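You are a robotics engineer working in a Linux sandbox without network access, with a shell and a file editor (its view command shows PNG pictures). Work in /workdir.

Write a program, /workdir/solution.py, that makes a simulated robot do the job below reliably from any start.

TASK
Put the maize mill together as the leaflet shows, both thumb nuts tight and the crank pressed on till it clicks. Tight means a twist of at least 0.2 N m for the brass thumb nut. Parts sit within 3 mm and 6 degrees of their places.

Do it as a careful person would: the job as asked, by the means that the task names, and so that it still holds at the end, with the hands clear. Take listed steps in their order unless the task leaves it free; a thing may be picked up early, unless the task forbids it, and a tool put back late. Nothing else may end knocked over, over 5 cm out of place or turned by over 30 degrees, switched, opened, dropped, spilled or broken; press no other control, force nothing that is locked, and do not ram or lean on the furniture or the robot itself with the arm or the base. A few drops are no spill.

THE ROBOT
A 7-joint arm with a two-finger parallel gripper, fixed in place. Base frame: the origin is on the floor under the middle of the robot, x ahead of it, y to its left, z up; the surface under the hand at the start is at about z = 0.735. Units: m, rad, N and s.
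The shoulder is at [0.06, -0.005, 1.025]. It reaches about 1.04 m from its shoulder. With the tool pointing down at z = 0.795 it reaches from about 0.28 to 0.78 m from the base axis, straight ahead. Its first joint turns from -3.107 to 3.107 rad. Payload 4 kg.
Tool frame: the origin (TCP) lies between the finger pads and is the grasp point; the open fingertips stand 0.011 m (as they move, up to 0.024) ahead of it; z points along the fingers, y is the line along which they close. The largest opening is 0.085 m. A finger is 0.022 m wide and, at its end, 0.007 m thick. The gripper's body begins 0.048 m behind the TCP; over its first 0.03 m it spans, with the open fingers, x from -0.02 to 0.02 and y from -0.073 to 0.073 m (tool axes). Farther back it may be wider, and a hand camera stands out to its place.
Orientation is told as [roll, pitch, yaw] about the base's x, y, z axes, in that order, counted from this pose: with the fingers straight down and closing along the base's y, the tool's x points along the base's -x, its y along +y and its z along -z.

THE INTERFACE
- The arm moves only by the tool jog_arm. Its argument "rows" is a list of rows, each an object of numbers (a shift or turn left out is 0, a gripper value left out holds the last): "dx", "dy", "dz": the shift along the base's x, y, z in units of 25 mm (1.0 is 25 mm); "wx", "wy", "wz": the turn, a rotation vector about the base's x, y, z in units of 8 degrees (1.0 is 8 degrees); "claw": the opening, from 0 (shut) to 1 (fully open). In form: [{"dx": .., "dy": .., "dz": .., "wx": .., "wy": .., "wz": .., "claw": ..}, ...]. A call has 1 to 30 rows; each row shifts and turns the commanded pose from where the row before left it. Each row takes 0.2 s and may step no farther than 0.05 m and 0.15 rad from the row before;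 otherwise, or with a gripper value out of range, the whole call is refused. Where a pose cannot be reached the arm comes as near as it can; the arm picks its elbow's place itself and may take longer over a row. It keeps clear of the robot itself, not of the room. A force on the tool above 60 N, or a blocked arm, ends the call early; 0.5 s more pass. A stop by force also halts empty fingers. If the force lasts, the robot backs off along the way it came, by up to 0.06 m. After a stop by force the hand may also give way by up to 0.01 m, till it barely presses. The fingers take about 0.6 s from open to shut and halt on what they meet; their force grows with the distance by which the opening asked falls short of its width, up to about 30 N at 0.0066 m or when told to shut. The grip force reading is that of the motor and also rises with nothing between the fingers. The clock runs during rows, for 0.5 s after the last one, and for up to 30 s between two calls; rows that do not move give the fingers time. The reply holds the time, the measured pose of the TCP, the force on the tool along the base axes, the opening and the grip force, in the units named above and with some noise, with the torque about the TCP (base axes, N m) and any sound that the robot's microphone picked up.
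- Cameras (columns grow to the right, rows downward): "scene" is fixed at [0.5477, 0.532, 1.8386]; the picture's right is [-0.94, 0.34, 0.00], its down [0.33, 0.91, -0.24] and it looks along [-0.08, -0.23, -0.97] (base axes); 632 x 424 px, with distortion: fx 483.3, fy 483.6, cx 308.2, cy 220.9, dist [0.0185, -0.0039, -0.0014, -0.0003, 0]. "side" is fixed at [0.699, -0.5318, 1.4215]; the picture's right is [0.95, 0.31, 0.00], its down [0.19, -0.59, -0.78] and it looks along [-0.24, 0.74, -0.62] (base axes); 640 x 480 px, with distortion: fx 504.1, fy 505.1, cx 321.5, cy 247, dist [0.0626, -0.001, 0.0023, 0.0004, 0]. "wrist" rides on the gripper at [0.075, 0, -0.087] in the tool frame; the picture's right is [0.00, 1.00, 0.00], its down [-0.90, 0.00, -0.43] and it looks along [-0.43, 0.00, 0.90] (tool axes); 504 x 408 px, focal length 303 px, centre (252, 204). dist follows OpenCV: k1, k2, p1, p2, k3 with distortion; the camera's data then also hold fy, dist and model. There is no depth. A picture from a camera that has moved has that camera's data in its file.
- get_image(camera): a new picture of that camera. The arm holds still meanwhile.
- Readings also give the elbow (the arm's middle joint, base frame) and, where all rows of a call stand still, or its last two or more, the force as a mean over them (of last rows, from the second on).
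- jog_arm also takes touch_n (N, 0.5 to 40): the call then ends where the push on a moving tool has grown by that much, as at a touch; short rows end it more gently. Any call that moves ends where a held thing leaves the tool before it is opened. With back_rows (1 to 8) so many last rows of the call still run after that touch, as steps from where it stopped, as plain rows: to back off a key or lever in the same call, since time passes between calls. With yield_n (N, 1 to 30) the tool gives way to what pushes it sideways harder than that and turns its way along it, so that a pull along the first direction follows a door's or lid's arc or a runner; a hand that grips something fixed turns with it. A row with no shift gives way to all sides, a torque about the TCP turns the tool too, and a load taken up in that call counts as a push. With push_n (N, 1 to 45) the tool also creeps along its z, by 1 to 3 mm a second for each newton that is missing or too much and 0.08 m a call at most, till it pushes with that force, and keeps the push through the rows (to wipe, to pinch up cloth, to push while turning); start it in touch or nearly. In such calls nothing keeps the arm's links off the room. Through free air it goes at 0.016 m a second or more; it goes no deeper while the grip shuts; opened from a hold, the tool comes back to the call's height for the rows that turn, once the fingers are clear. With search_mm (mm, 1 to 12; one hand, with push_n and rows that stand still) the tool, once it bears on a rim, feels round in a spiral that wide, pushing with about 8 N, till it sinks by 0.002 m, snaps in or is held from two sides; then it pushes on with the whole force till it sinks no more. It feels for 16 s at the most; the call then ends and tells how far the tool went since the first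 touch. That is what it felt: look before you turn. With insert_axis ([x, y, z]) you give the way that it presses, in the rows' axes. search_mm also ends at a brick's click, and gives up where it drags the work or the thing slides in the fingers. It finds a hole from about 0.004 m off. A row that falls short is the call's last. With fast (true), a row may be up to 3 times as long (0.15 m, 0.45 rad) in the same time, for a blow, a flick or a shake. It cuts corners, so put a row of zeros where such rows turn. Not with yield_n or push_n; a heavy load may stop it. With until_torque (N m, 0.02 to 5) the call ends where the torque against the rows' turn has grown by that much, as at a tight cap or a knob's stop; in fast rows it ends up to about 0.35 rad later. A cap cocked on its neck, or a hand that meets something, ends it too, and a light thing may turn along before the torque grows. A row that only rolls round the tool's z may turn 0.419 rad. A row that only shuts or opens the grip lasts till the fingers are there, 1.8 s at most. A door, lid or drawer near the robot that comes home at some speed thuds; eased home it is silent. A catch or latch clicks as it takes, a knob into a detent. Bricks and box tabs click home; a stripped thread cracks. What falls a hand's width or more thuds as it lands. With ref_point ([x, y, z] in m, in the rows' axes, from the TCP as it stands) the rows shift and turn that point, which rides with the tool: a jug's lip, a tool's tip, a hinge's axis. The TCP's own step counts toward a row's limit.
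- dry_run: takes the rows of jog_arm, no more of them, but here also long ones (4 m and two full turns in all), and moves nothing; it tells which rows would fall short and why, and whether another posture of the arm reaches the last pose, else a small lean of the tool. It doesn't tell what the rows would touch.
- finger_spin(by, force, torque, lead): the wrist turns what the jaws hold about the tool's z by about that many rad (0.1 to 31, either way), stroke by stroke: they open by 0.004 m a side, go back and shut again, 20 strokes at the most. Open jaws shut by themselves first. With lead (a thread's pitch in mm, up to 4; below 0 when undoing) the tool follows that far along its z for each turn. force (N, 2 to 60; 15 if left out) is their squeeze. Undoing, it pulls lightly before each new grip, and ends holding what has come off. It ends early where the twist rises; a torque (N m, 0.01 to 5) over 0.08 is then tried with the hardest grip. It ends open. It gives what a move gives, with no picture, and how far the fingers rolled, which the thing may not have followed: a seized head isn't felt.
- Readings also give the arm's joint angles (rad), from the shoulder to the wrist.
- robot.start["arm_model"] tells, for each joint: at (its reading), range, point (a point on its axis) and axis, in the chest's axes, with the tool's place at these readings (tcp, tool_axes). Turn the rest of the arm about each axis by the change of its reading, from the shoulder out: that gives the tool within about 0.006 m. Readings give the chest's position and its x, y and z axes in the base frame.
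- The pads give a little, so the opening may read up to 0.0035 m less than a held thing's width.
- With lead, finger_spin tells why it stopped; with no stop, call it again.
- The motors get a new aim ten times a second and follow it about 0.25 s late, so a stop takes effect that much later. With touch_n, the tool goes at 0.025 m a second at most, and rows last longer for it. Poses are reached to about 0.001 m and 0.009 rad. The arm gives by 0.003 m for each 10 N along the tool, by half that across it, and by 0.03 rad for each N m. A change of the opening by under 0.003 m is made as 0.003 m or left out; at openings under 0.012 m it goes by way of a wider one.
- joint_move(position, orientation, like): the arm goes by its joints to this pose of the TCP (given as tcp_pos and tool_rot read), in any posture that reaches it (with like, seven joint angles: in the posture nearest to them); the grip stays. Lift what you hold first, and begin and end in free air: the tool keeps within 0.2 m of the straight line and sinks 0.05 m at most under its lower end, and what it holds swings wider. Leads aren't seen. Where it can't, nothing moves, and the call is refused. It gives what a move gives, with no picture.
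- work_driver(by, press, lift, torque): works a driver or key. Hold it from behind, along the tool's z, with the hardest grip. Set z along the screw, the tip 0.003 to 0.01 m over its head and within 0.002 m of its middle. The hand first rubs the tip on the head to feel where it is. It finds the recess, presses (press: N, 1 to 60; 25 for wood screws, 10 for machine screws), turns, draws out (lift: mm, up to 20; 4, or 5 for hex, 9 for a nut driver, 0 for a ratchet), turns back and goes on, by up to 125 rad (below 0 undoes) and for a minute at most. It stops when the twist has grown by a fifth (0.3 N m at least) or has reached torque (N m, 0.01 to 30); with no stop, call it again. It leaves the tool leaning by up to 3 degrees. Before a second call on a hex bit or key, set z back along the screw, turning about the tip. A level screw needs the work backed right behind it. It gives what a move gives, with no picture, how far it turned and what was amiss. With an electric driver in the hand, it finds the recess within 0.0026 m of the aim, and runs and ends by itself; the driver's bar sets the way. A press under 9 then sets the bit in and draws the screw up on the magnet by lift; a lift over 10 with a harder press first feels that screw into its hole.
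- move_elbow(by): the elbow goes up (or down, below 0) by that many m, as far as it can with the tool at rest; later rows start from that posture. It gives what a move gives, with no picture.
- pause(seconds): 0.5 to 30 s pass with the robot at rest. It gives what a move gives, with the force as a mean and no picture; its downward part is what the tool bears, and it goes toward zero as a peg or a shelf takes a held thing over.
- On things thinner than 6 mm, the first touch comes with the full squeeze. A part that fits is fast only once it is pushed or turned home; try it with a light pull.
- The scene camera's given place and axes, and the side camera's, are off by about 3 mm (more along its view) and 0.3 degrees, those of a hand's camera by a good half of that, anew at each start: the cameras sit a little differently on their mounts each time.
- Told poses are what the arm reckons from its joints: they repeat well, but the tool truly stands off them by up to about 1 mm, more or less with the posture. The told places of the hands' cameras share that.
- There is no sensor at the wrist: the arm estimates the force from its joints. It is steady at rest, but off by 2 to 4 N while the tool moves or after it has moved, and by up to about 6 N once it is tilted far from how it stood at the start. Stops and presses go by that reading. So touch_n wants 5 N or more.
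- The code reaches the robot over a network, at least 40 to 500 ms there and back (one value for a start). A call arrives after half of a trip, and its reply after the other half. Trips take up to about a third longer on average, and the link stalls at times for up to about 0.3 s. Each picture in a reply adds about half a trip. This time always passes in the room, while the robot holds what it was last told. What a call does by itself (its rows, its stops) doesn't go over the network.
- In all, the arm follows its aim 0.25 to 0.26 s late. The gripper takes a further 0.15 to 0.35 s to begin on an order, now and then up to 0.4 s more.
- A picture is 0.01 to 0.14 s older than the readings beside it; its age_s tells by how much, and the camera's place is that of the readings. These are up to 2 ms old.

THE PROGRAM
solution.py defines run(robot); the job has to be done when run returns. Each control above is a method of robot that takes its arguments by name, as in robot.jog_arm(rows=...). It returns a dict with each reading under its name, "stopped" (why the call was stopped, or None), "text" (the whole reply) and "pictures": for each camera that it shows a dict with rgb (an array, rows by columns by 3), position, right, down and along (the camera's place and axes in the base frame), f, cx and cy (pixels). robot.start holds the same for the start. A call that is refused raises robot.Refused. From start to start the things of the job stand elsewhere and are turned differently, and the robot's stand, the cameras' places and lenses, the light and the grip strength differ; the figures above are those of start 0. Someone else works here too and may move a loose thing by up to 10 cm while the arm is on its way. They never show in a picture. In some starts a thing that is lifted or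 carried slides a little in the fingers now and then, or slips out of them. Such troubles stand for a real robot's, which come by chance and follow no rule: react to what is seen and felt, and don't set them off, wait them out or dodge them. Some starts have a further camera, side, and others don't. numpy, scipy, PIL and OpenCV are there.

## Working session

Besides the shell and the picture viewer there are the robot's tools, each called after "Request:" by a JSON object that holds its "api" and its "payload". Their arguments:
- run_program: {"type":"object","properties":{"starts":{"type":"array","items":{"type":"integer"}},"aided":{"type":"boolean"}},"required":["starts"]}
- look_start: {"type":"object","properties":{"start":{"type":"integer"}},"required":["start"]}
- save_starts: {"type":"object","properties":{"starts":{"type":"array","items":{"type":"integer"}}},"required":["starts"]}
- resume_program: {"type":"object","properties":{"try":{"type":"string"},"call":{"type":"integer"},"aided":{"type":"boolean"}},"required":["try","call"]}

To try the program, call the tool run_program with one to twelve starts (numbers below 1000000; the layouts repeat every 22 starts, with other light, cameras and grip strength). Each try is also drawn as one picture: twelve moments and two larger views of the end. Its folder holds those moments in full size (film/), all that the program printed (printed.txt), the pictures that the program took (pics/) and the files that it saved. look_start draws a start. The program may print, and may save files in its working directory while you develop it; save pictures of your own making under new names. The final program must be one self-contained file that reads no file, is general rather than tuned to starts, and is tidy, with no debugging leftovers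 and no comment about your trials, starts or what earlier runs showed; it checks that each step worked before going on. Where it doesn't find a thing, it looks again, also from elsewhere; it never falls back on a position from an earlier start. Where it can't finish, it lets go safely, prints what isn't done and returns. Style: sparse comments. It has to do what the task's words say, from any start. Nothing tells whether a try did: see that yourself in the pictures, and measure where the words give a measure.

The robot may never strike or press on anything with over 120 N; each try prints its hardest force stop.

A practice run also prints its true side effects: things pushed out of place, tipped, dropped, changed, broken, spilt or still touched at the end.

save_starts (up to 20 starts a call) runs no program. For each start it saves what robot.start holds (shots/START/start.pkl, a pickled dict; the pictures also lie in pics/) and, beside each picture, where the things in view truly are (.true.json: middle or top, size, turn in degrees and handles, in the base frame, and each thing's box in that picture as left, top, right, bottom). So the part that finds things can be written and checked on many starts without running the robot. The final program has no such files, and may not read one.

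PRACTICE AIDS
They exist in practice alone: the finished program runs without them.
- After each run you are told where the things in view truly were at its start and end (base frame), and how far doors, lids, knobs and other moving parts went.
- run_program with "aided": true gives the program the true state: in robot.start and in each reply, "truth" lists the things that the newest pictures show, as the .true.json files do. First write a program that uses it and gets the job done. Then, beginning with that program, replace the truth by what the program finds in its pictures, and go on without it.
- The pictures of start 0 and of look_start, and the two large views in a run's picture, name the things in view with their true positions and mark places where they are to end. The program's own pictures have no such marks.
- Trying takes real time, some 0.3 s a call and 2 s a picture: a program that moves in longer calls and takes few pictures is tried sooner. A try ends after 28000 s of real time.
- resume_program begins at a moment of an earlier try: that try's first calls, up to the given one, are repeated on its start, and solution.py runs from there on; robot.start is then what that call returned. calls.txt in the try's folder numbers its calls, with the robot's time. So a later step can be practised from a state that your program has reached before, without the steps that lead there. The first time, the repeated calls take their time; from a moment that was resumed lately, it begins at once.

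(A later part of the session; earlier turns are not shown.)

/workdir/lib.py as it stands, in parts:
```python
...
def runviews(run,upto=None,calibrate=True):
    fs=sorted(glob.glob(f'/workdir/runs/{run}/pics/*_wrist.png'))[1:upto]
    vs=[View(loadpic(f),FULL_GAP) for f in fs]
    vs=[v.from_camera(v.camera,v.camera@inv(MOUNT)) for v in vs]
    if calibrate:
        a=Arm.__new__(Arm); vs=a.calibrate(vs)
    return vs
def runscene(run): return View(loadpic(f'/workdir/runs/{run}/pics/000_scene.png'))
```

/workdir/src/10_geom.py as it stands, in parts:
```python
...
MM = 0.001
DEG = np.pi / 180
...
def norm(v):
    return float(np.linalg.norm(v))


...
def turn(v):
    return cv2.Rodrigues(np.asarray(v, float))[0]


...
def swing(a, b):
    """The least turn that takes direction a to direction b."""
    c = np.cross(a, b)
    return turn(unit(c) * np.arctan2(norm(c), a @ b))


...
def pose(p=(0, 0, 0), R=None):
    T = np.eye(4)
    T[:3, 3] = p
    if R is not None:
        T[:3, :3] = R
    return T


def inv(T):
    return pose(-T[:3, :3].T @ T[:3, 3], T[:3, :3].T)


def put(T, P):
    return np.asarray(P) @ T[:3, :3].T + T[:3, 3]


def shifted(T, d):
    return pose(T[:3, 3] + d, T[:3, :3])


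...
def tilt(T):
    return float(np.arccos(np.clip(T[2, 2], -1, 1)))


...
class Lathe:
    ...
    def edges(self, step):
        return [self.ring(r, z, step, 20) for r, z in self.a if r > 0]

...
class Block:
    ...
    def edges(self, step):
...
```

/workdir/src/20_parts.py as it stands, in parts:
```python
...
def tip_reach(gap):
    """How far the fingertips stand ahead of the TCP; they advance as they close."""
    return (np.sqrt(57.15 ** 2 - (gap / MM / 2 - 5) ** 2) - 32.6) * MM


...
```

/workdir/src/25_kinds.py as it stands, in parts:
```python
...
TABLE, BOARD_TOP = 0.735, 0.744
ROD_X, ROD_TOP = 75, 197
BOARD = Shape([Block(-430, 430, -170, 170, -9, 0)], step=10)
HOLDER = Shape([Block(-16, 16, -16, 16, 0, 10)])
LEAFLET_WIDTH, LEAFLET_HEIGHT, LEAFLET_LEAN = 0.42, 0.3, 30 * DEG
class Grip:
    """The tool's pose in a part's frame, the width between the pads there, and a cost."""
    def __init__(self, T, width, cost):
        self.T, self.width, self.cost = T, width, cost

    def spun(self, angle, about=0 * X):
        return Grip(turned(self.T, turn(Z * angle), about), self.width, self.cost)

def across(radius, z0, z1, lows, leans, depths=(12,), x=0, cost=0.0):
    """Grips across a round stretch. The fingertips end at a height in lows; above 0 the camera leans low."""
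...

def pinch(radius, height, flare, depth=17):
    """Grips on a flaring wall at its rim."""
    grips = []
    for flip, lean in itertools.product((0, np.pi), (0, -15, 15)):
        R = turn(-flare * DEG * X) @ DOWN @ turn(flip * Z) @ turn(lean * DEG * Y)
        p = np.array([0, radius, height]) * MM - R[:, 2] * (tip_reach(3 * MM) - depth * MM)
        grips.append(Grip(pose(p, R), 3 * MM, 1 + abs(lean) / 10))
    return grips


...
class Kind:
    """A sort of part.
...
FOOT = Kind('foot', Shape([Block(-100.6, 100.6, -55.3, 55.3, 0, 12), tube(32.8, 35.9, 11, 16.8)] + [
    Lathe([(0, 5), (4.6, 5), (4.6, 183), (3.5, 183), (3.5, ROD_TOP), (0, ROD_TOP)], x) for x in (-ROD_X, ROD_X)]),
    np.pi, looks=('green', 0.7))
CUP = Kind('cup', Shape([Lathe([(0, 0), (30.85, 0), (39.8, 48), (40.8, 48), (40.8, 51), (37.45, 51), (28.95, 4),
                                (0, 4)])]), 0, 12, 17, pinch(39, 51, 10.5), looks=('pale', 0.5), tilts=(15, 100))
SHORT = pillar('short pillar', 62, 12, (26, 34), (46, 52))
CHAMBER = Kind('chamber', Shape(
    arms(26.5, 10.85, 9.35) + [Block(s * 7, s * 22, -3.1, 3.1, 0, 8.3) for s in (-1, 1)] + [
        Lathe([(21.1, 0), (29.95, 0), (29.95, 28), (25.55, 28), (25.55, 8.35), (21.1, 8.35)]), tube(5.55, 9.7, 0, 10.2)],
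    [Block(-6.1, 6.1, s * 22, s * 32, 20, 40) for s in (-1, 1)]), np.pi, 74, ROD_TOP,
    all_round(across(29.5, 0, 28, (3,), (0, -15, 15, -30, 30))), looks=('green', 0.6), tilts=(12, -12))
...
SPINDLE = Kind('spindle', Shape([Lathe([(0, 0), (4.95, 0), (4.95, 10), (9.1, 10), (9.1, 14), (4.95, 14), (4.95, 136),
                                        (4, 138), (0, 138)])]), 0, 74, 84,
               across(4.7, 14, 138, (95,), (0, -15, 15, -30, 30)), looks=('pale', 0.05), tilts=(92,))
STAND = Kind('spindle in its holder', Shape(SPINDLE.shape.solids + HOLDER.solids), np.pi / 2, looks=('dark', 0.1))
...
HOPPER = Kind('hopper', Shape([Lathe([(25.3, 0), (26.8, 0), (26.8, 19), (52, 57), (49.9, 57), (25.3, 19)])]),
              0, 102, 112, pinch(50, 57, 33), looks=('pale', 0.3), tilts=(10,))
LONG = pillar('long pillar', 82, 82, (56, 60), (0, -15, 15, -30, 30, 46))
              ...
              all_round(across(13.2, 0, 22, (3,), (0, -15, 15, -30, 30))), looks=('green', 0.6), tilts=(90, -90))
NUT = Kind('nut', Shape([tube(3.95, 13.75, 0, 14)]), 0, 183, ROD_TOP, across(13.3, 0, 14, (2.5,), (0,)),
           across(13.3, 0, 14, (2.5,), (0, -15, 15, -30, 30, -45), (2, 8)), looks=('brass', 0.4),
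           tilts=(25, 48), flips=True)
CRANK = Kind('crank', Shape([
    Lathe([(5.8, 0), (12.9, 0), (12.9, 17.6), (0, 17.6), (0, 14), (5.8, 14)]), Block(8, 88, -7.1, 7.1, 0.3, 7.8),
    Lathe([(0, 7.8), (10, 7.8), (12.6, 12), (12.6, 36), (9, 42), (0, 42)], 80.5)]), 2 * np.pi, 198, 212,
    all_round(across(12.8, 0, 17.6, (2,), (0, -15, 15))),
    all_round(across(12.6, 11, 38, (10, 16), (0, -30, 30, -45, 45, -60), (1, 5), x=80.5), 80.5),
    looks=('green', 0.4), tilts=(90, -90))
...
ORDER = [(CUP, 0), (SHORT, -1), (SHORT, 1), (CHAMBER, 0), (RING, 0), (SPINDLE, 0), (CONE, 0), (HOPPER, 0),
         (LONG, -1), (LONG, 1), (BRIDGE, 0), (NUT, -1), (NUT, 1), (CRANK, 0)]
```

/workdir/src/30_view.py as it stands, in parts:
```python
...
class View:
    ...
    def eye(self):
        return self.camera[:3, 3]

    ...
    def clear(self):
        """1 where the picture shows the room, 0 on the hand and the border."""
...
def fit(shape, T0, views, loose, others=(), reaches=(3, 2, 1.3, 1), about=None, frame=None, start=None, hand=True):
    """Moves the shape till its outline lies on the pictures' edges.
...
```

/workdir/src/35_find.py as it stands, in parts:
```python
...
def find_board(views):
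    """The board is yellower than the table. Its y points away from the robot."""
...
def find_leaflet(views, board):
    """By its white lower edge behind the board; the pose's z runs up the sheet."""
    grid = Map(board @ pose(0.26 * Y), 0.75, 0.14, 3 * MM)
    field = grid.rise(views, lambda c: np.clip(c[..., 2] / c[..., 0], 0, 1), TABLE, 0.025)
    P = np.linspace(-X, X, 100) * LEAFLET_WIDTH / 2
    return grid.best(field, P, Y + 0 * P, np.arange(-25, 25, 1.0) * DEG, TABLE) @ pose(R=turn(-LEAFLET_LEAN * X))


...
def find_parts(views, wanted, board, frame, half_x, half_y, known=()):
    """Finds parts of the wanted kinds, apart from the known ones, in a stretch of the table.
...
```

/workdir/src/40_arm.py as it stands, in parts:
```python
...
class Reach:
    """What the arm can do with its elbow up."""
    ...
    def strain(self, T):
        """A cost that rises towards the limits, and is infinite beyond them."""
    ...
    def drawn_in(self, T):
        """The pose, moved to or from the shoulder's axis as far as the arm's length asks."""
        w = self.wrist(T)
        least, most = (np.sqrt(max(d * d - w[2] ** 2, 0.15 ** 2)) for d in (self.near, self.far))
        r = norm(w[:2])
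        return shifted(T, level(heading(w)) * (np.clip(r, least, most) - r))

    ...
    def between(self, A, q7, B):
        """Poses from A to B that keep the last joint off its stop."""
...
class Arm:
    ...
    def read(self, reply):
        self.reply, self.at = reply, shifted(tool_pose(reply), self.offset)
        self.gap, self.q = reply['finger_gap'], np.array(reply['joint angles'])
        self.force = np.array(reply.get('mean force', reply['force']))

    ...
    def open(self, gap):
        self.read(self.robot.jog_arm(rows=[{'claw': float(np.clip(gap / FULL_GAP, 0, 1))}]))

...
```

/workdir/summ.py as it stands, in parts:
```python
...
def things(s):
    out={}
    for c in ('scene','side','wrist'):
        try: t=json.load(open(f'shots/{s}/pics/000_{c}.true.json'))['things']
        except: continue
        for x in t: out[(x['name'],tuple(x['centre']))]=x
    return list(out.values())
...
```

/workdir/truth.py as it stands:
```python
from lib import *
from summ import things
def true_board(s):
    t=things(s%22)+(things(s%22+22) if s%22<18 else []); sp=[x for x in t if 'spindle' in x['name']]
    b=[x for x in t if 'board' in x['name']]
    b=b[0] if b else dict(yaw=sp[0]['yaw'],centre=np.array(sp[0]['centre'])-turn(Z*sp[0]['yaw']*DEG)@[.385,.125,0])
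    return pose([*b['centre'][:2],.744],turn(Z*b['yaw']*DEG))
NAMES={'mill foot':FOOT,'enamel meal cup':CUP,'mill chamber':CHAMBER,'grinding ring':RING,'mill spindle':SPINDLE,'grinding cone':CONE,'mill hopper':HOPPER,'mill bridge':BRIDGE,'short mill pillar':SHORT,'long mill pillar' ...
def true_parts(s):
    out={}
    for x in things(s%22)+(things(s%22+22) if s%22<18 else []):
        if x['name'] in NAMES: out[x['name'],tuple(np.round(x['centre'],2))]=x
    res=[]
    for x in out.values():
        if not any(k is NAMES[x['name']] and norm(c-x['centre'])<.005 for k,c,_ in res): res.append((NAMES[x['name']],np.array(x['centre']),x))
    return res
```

```bash
cd /workdir && cat > src/50_plan.py <<'E'


# ---------------------------------------------------------------- room to move

BACK_OFF = 0.03
SPINS = [pose(R=turn(Z * a)) for a in np.arange(0, 360, 15) * DEG]


def hand_blocks(gap):
    h, tip = gap / MM / 2, tip_reach(gap) / MM
    wide = max(64, h + 32)
    return [b for s in (-1, 1) for b in (
        Block(-11, 11, s * h, s * (h + 8), tip - 38, tip), Block(-9, 9, s * (h + 7), s * (h + 14), tip - 38, tip - 6),
        Block(-18, 18, s * h, s * (h + 32), tip - 70, tip - 37))] + [
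        Block(-20, 20, -wide, wide, -100, -48), Block(-38, 38, -40, 40, -130, -76), Block(-58, -35, -16, 16, -118, -78),
        Block(35, 98, -15, 15, -128, -76), Block(38, 86, -50, 50, -168, -128), Block(-48, 48, -48, 48, -360, -130)]


def backed(T, by=BACK_OFF):
    return T @ pose(-Z * by)


class Thing:
    def __init__(self, kind, T):
        self.kind, self.T, self.fitted = kind, T, False

    @property
    def skin(self):
        return put(self.T, self.kind.shape.skin)

    @property
    def middle(self):
        return put(self.T, self.kind.shape.middle)

    def poses(self):
        """The poses in which it looks as it does."""
        spins = SPINS[:1] if self.kind.period else SPINS
        flips = [np.eye(4)] + [pose(Z * self.kind.height, turn(X * np.pi))] * self.kind.flips
        return [self.T @ flip @ spin for flip in flips for spin in spins]


class Plan:
    """A grip, the part's pose where it is taken and where it is let go, and their cost."""

    def __init__(self, grip, source, place, cost):
        self.grip, self.source, self.place, self.cost = grip, source, place, cost


class World:
    """What stands where, and which ways are clear."""
    WALL = 0.32  # from the board's middle
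    CELL, BESIDE, ABOVE = 0.005, 0.02, 0.015

    def __init__(self, reach, board, leaflet):
        self.reach, self.board, self.things = reach, board, []
        sheet = Block(-LEAFLET_WIDTH / 2 / MM - 15, LEAFLET_WIDTH / 2 / MM + 15, -15, -14, 0, LEAFLET_HEIGHT / MM + 10)
        rim = np.vstack([P for P, _ in BOARD.solids[0].edges(4 * MM)])
        self.fixed = np.vstack([put(leaflet, sheet.skin(0.012)), put(board, rim[rim[:, 2] > -MM / 10])])

    def cloud(self, but=None):
        return np.vstack([self.fixed] + [t.skin for t in self.things if t is not but])

    def shapes(self, but=None):
        return [(t.kind.shape, t.T) for t in self.things if t is not but]

    def floor(self, P):
        on_board = (np.abs(put(inv(self.board), P)[..., :2]) < BOARD.skin.max(0)[:2]).all(-1)
        return np.where(on_board, BOARD_TOP, TABLE)

    def past_wall(self, P):
        return put(inv(self.board), P)[..., 1] - self.WALL

    def crowding(self, poses, gap, cloud):
        """A cost that rises as the hand comes near things, and is infinite if it would touch one."""
        lo, hi = (np.array(v) for v in zip(*[(b.lo, b.hi) for b in hand_blocks(gap)]))
        corners = np.where(np.array(list(itertools.product((0, 1), repeat=3)))[:, None], lo, hi)
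        least = np.ones(len(lo))
        for T in poses:
            W = put(T, corners)
            least = np.minimum(least, np.minimum(W[..., 2] - self.floor(W), -self.past_wall(W)).min(0))
            Q = put(inv(T), cloud[((cloud > W.min((0, 1)) - 0.015) & (cloud < W.max((0, 1)) + 0.015)).all(1)])
            Q = Q[((Q > lo.min(0) - 0.015) & (Q < hi.max(0) + 0.015)).all(1), None]
            d = np.maximum(np.maximum(lo - Q, Q - hi), 0)
            least = np.minimum(least, np.sqrt((d * d).sum(2).min(0, initial=1)))
            if least.min() < MM:
                return np.inf
        return np.exp(-least / (6 * MM)).sum()

    def access(self, kind, P, grip, rise, cloud, limit):
        """The cost of taking or leaving a part at P, which has to rise by so much to come free."""
        T, own = P @ grip.T, put(P, kind.shape.skin)
        if T[2, 2] > -0.45:
            return np.inf
        cost = sum(self.reach.strain(U) for U in (T, shifted(T, rise * Z), backed(T))) / 3
        way_out = [T, backed(T, BACK_OFF / 2)] + [shifted(backed(T), z * Z) for z in np.arange(0, 0.21, 0.02)]
        for poses, gap, points, weight in (
                ([T], grip.width + 5 * MM, own, 0), (way_out, grip.opening, np.vstack([cloud, own]), 1),
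                ([shifted(T, z * Z) for z in np.arange(0, rise + 0.01, 0.015)], grip.width, cloud, 0.5)):
            crowding = self.crowding(poses, gap, points) if cost < limit else np.inf
            if crowding == np.inf:
                return np.inf
            cost += weight * crowding
        return cost

    def plan(self, thing, grips, places, rise):
        """The cheapest way to bring the thing to one of the places, or None."""
        cloud, best = self.cloud(thing), Plan(None, None, None, np.inf)

        def cheapest(grip, poses, rise, limit):
            found = None
            for P in sorted(poses, key=lambda P: self.reach.strain(P @ grip.T)):
                cost = self.access(thing.kind, P, grip, rise, cloud, limit)
                if cost < limit:
                    limit, found = cost, P
            return limit, found

        for grip in sorted(grips, key=lambda g: g.cost):
            taking, source = cheapest(grip, thing.poses(), 0.03, best.cost - grip.cost - 1)
            if source is not None:
                leaving, place = cheapest(grip, places, rise, best.cost - grip.cost - taking)
                if place is not None:
                    best = Plan(grip, source, place, grip.cost + taking + leaving)
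        return best if best.grip else None

    def heights(self, but=None):
        """A function that gives the lowest safe height over points."""
        def cell(P):
            return tuple(np.clip((P[:, :2] + 1.2) / self.CELL, 0, 479).astype(int).T)

        cloud, top = self.cloud(but), np.full((480, 480), BOARD_TOP, np.float32)
        np.maximum.at(top, cell(cloud), cloud[:, 2])
        top = cv2.dilate(top, cv2.getStructuringElement(cv2.MORPH_ELLIPSE, (2 * round(self.BESIDE / self.CELL) + 1,) * 2))
        return lambda P: top[cell(P)] + self.ABOVE

    def cleared(self, T, body, heights):
        """The pose, raised and drawn in until the body (points in the tool's frame) is well clear."""
        for _ in range(4):
            T = shifted(T, -self.board[:3, 1] * max(self.past_wall(put(T, body)).max(), 0))
            P = put(T, body)
            T = self.reach.drawn_in(shifted(T, Z * max((heights(P) - P[:, 2]).max(), 0)))
        return T

    def route(self, A, q7, B, body, heights):
        """From over A to over B, no higher than what lies between asks."""
        path = self.reach.between(A, q7, B)
        z = np.array([self.cleared(T, body, heights)[2, 3] for T in path])
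        z = np.maximum(z, np.maximum(np.r_[z[1:], z[-1]], np.r_[z[0], z[:-1]]) - self.ABOVE / 2)
        z = np.minimum(np.maximum.accumulate(z), np.maximum.accumulate(z[::-1])[::-1])
        return [self.cleared(shifted(T, Z * (h - T[2, 3])), body, heights) for T, h in zip(path, z)]
E
python - <<'E'
import re
p='/workdir/src/25_kinds.py'; s=open(p).read()
s=s.replace("""        self.T, self.width, self.cost = T, width, cost

    def spun""","""        self.T, self.width, self.cost = T, width, cost
        self.opening = max(width + 10 * MM, 18 * MM)

    def spun""")
s=s.replace("0, 183, ROD_TOP, across(13.3","0, 174, ROD_TOP, across(13.3")
open(p,'w').write(s)
E
cat > mkworld.py <<'E'
# cache the found things of the surveys for offline planning tests
from truth import *
for run in sys.argv[1:]:
    s=int(run.split('start')[1]); vs=runviews(run,11)
    B=find_board(vs+[runscene(run)]); B=fit(BOARD,B,vs,[10,10,2,.1,.1,2],reaches=(8,5,3,2,1.3,1)).T
    L=find_leaflet(vs+[runscene(run)],B)
    got=find_parts(vs,[FOOT]+[STAND if k is SPINDLE else k for k,_ in ORDER],B,B,.56,.27)
    pickle.dump((B,L,[(k.name,T) for k,T,m in got]),open(f'worlds/{s}.pkl','wb'))
E
mkdir -p worlds; export OMP_NUM_THREADS=1; (python mkworld.py 005_start{0,1,2,3,4,5} &  python mkworld.py 005_start{6,7,8,9,10,11}; wait); ls worlds
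```

```text
0.pkl
1.pkl
10.pkl
11.pkl
2.pkl
3.pkl
4.pkl
5.pkl
6.pkl
7.pkl
8.pkl
9.pkl
```

```bash
cd /workdir && cat > t_plan.py <<'E'
from truth import *
KINDS={k.name:k for k in list(NAMES.values())+[STAND]}
HOLD=Kind('holder',HOLDER,np.pi/2,looks=('dark',.5))
def world(s):
    B,L,got=pickle.load(open(f'worlds/{s}.pkl','rb')); start=pickle.load(open(f'shots/{s}/start.pkl','rb'))
    if s in (2,4,7): L=B@pose([.2,.28,-.009],turn(-30*DEG*X))
    w=World(Reach(start),B,L)
    for n,T in got:
        if tilt(T)<4*DEG: T=pose(T[:3,3],swing(T[:3,2],Z)@T[:3,:3]); T[2,3]=w.floor(T[:3,3])
        if KINDS[n] is STAND: w.things+=[Thing(SPINDLE,T),Thing(HOLD,T)]
        else: w.things.append(Thing(KINDS[n],T))
    return w
def lean(T): return f'{np.arccos(-T[2,2])/DEG:.0f}'
if __name__=='__main__':
  for s in map(int,sys.argv[1:]):
    w=world(s); foot=[t for t in w.things if t.kind is FOOT][0]; out=[]; t0=time.time()
    for kind,side in ORDER:
        ts=[t for t in w.things if t.kind is kind and not t.fitted]
        if not ts: out.append(kind.name[:5]+' missing'); continue
        t=ts[0]; P=foot.T@pose([side*.075,0,kind.seat])
        places=[P@S for S in (SPINS[::12] if kind.period else SPINS)]
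        p=w.plan(t,kind.grips,places,kind.mouth-kind.seat+.012)
        out.append(f"{kind.name[:5]} "+(f"{p.cost:.0f}/{lean(p.source@p.grip.T)}" if p else f"NONE(t{tilt(t.T)/DEG:.0f})"))
        t.T=P; t.fitted=True
    print(s,f'{time.time()-t0:.0f}s',' | '.join(out),flush=True)
E
export OMP_NUM_THREADS=1; (python t_plan.py 0 1 2 3 4 5 > o1.txt &  python t_plan.py 6 7 8 9 10 11 > o2.txt; wait); cat o1.txt o2.txt
```

```text
0 33s cup NONE(t0) | short 6/46 | short 8/46 | chamb 5/nan | ring 7/nan | spind 5/15 | cone 6/35 | hoppe 3/33 | long  5/nan | long  5/nan | bridg 6/0 | nut 7/nan | nut 7/nan | crank NONE(t87)
1 29s cup NONE(t0) | short 7/46 | short 7/46 | chamb NONE(t0) | ring 7/0 | spind 5/0 | cone 6/35 | hoppe 3/33 | long  5/15 | long  5/nan | bridg 6/0 | nut 7/0 | nut 7/0 | crank NONE(t93)
2 26s cup NONE(t0) | short missing | short missing | chamb NONE(t5) | ring 7/0 | spind 5/15 | cone 7/35 | hoppe 3/33 | long  5/0 | long  6/15 | bridg 6/0 | nut 7/0 | nut 7/0 | crank NONE(t70)
3 26s cup NONE(t0) | short 9/46 | short 7/46 | chamb NONE(t0) | ring 7/0 | spind 5/15 | cone 6/35 | hoppe 3/33 | long  5/0 | long  6/15 | bridg 6/0 | nut 7/0 | nut missing | crank NONE(t93)
4 22s cup NONE(t0) | short NONE(t0) | short 8/46 | chamb NONE(t0) | ring 7/nan | spind 5/15 | cone 6/35 | hoppe 3/33 | long  5/nan | long  6/15 | bridg 6/0 | nut NONE(t0) | nut 8/nan | crank NONE(t90)
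5 35s cup NONE(t0) | short 6/46 | short 6/46 | chamb 6/nan | ring 7/0 | spind 5/15 | cone 8/35 | hoppe 3/33 | long  5/nan | long  5/0 | bridg 6/nan | nut 7/nan | nut 7/nan | crank NONE(t0)
6 33s cup NONE(t0) | short 6/46 | short 7/46 | chamb NONE(t5) | ring 7/0 | spind 5/15 | cone 6/35 | hoppe 3/33 | long  5/0 | long  5/0 | bridg 6/nan | nut 7/0 | nut NONE(t28) | crank NONE(t92)
7 30s cup NONE(t0) | short 6/46 | short 6/46 | chamb NONE(t0) | ring 7/0 | spind 5/15 | cone 7/35 | hoppe 3/33 | long  5/0 | long  5/0 | bridg 6/0 | nut NONE(t4) | nut 7/0 | crank NONE(t95)
8 28s cup NONE(t0) | short 6/46 | short 7/46 | chamb NONE(t0) | ring 7/nan | spind 5/15 | cone 7/35 | hoppe 3/33 | long  6/15 | long  5/nan | bridg 6/nan | nut 7/nan | nut NONE(t0) | crank NONE(t93)
9 27s cup NONE(t0) | short 6/46 | short missing | chamb NONE(t9) | ring 7/0 | spind 5/30 | cone 7/35 | hoppe 3/33 | long  5/nan | long  5/15 | bridg 6/0 | nut 8/nan | nut 7/nan | crank NONE(t90)
10 29s cup NONE(t0) | short 7/46 | short 7/46 | chamb 6/0 | ring 7/0 | spind 5/15 | cone 7/35 | hoppe 3/33 | long  5/nan | long  5/0 | bridg 6/0 | nut 7/0 | nut NONE(t24) | crank NONE(t91)
11 25s cup NONE(t0) | short 6/46 | short 7/46 | chamb NONE(t0) | ring 7/0 | spind 5/30 | cone 7/35 | hoppe 3/33 | long  6/15 | long  6/15 | bridg 6/0 | nut 7/0 | nut 7/0 | crank NONE(t92)/workdir/t_plan.py:13: RuntimeWarning: invalid value encountered in arccos
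  def lean(T): return f'{np.arccos(-T[2,2])/DEG:.0f}'
/workdir/t_plan.py:13: RuntimeWarning: invalid value encountered in arccos
  def lean(T): return f'{np.arccos(-T[2,2])/DEG:.0f}'
```

```bash
cd /workdir && python - <<'E'
p='/workdir/src/25_kinds.py'; s=open(p).read()
s=s.replace("def pinch(radius, height, flare, depth=17):","def pinch(radius, height, flare, width, depth=17):")
s=s.replace("(tip_reach(3 * MM) - depth * MM)","(tip_reach(width * MM) - depth * MM)").replace("Grip(pose(p, R), 3 * MM, 1 + abs(lean) / 10)","Grip(pose(p, R), width * MM, 1 + abs(lean) / 10)")
s=s.replace("pinch(39, 51, 10.5)","pinch(38.3, 51, 10.5, 5)").replace("pinch(50, 57, 33)","pinch(50.3, 57, 33, 3.5)")
s=s.replace("self.opening = max(width + 10 * MM, 18 * MM)","self.opening = max(width + 10 * MM, 20 * MM)")
open(p,'w').write(s)
p='/workdir/t_plan.py'; s=open(p).read()
s=s.replace("T[2,3]=w.floor(T[:3,3])","T[2,3]=min((TABLE,BOARD_TOP),key=lambda z:abs(z-T[2,3]))").replace("np.arccos(-T[2,2])","np.arccos(min(-T[2,2],1))")
open(p,'w').write(s)
E
export OMP_NUM_THREADS=1; (python t_plan.py 0 1 2 3 4 5 > o1.txt &  python t_plan.py 6 7 8 9 10 11 > o2.txt; wait); cat o1.txt o2.txt
```

```text
0 32s cup 3/10 | short 6/46 | short 8/46 | chamb 5/0 | ring 7/0 | spind 5/15 | cone 6/35 | hoppe 3/33 | long  5/0 | long  5/0 | bridg 6/0 | nut 7/0 | nut 7/0 | crank NONE(t87)
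1 30s cup 3/11 | short 7/46 | short 7/46 | chamb NONE(t0) | ring 7/0 | spind 5/0 | cone 6/35 | hoppe 3/33 | long  5/15 | long  5/0 | bridg 6/0 | nut 7/0 | nut 7/0 | crank NONE(t93)
2 27s cup 3/11 | short missing | short missing | chamb NONE(t5) | ring 7/0 | spind 5/15 | cone 7/35 | hoppe 3/33 | long  5/0 | long  6/15 | bridg 6/0 | nut 7/0 | nut 7/0 | crank NONE(t70)
3 28s cup 3/11 | short 9/46 | short 7/46 | chamb NONE(t0) | ring 7/0 | spind 5/15 | cone 6/35 | hoppe 3/33 | long  5/0 | long  6/15 | bridg 6/0 | nut 7/0 | nut missing | crank NONE(t93)
4 27s cup 3/11 | short NONE(t0) | short 8/46 | chamb NONE(t0) | ring 7/0 | spind 5/15 | cone 6/35 | hoppe 3/33 | long  5/0 | long  6/15 | bridg 6/0 | nut NONE(t0) | nut 8/0 | crank NONE(t90)
5 42s cup 3/10 | short 6/46 | short 6/46 | chamb 6/0 | ring 7/0 | spind 5/15 | cone 8/35 | hoppe 3/33 | long  5/0 | long  5/0 | bridg 6/0 | nut 7/0 | nut 7/0 | crank NONE(t0)
6 32s cup 3/11 | short 6/46 | short 7/46 | chamb NONE(t5) | ring 7/0 | spind 5/15 | cone 6/35 | hoppe 3/33 | long  5/0 | long  5/0 | bridg 6/0 | nut 7/0 | nut NONE(t28) | crank NONE(t92)
7 32s cup 3/11 | short 6/46 | short 6/46 | chamb NONE(t0) | ring 7/0 | spind 5/15 | cone 7/35 | hoppe 3/33 | long  5/0 | long  5/0 | bridg 6/0 | nut NONE(t4) | nut 7/0 | crank NONE(t95)
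8 29s cup 3/11 | short 6/46 | short 7/46 | chamb NONE(t0) | ring 7/0 | spind 5/15 | cone 7/35 | hoppe 3/33 | long  6/15 | long  5/0 | bridg 6/0 | nut 7/0 | nut NONE(t0) | crank NONE(t93)
9 29s cup 3/11 | short 6/46 | short missing | chamb NONE(t9) | ring 7/0 | spind 5/30 | cone 7/35 | hoppe 3/33 | long  5/0 | long  5/15 | bridg 6/0 | nut 8/0 | nut 7/0 | crank NONE(t90)
10 36s cup 3/11 | short 7/46 | short 7/46 | chamb 6/0 | ring 7/0 | spind 5/15 | cone 7/35 | hoppe 3/33 | long  5/0 | long  5/0 | bridg 6/0 | nut 7/0 | nut NONE(t24) | crank NONE(t91)
11 29s cup 3/11 | short 6/46 | short 7/46 | chamb NONE(t0) | ring 7/0 | spind 5/30 | cone 7/35 | hoppe 3/33 | long  6/15 | long  6/15 | bridg 6/0 | nut 7/0 | nut 7/0 | crank NONE(t92)
```

```bash
cd /workdir && cat > t_why.py <<'E'
from t_plan import *
for s,kind in [(1,CHAMBER),(3,CHAMBER),(7,CHAMBER),(8,CHAMBER),(11,CHAMBER),(4,SHORT),(4,NUT),(8,NUT),(7,NUT),(5,CRANK)]:
    w=world(s)
    for t in [t for t in w.things if t.kind is kind]:
        cloud=w.cloud(t); n=[0,0,0,0]
        for g in kind.grips:
            for P in t.poses():
                T=P@g.T
                ok=[w.reach.strain(T)<np.inf, w.crowding([T],g.width+5*MM,t.skin)<np.inf, w.crowding([T,backed(T)],g.opening,cloud)<np.inf]
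                n=np.add(n,ok+[all(ok)])
        print(s,kind.name,(inv(w.board)@t.T)[:3,3].round(3),'r',round(norm(t.T[:2,3]),2),'tilt',round(tilt(t.T)/DEG),n,'leaflet v',(inv(w.board)@pose(w.fixed[0]))[:3,3].round(2))
E
python t_why.py
```

```text
1 chamber [-0.345  0.139  0.002] r 0.82 tilt 0 [ 30  66 101  20] leaflet v [-0.09  0.19  0.  ]
3 chamber [-0.329  0.143  0.002] r 0.84 tilt 0 [ 26  58 103  20] leaflet v [-0.08  0.27  0.  ]
7 chamber [-0.31   0.15   0.001] r 0.75 tilt 0 [ 42  62 101  24] leaflet v [-0.03  0.27 -0.  ]
8 chamber [-0.373  0.128  0.003] r 0.8 tilt 0 [ 23  58 102  10] leaflet v [-0.13  0.17  0.  ]
11 chamber [-0.298  0.109  0.   ] r 0.8 tilt 0 [ 25  68 103  11] leaflet v [-0.05  0.19 -0.  ]
4 short pillar [-0.418  0.052  0.002] r 0.77 tilt 0 [47 76 25  0] leaflet v [-0.03  0.27 -0.  ]
4 short pillar [-0.448 -0.039 -0.007] r 0.72 tilt 0 [55 96 57 21] leaflet v [-0.03  0.27 -0.  ]
4 nut [ 0.046 -0.093  0.001] r 0.5 tilt 0 [22 24  8  6] leaflet v [-0.03  0.27 -0.  ]
4 nut [-0.12   0.064  0.002] r 0.67 tilt 0 [22 24 24 22] leaflet v [-0.03  0.27 -0.  ]
8 nut [ 0.137 -0.069  0.003] r 0.54 tilt 0 [22 24 24 22] leaflet v [-0.13  0.17  0.  ]
8 nut [0.338 0.123 0.003] r 0.79 tilt 0 [ 0 24  0  0] leaflet v [-0.13  0.17  0.  ]
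7 nut [ 0.066 -0.063  0.   ] r 0.47 tilt 4 [22  2  3  1] leaflet v [-0.03  0.27 -0.  ]
7 nut [0.408 0.077 0.002] r 0.74 tilt 0 [22 24  4  4] leaflet v [-0.03  0.27 -0.  ]
5 crank [ 0.042 -0.197 -0.008] r 0.35 tilt 0 [51  2 32  0] leaflet v [-0.14  0.25  0.  ]
```

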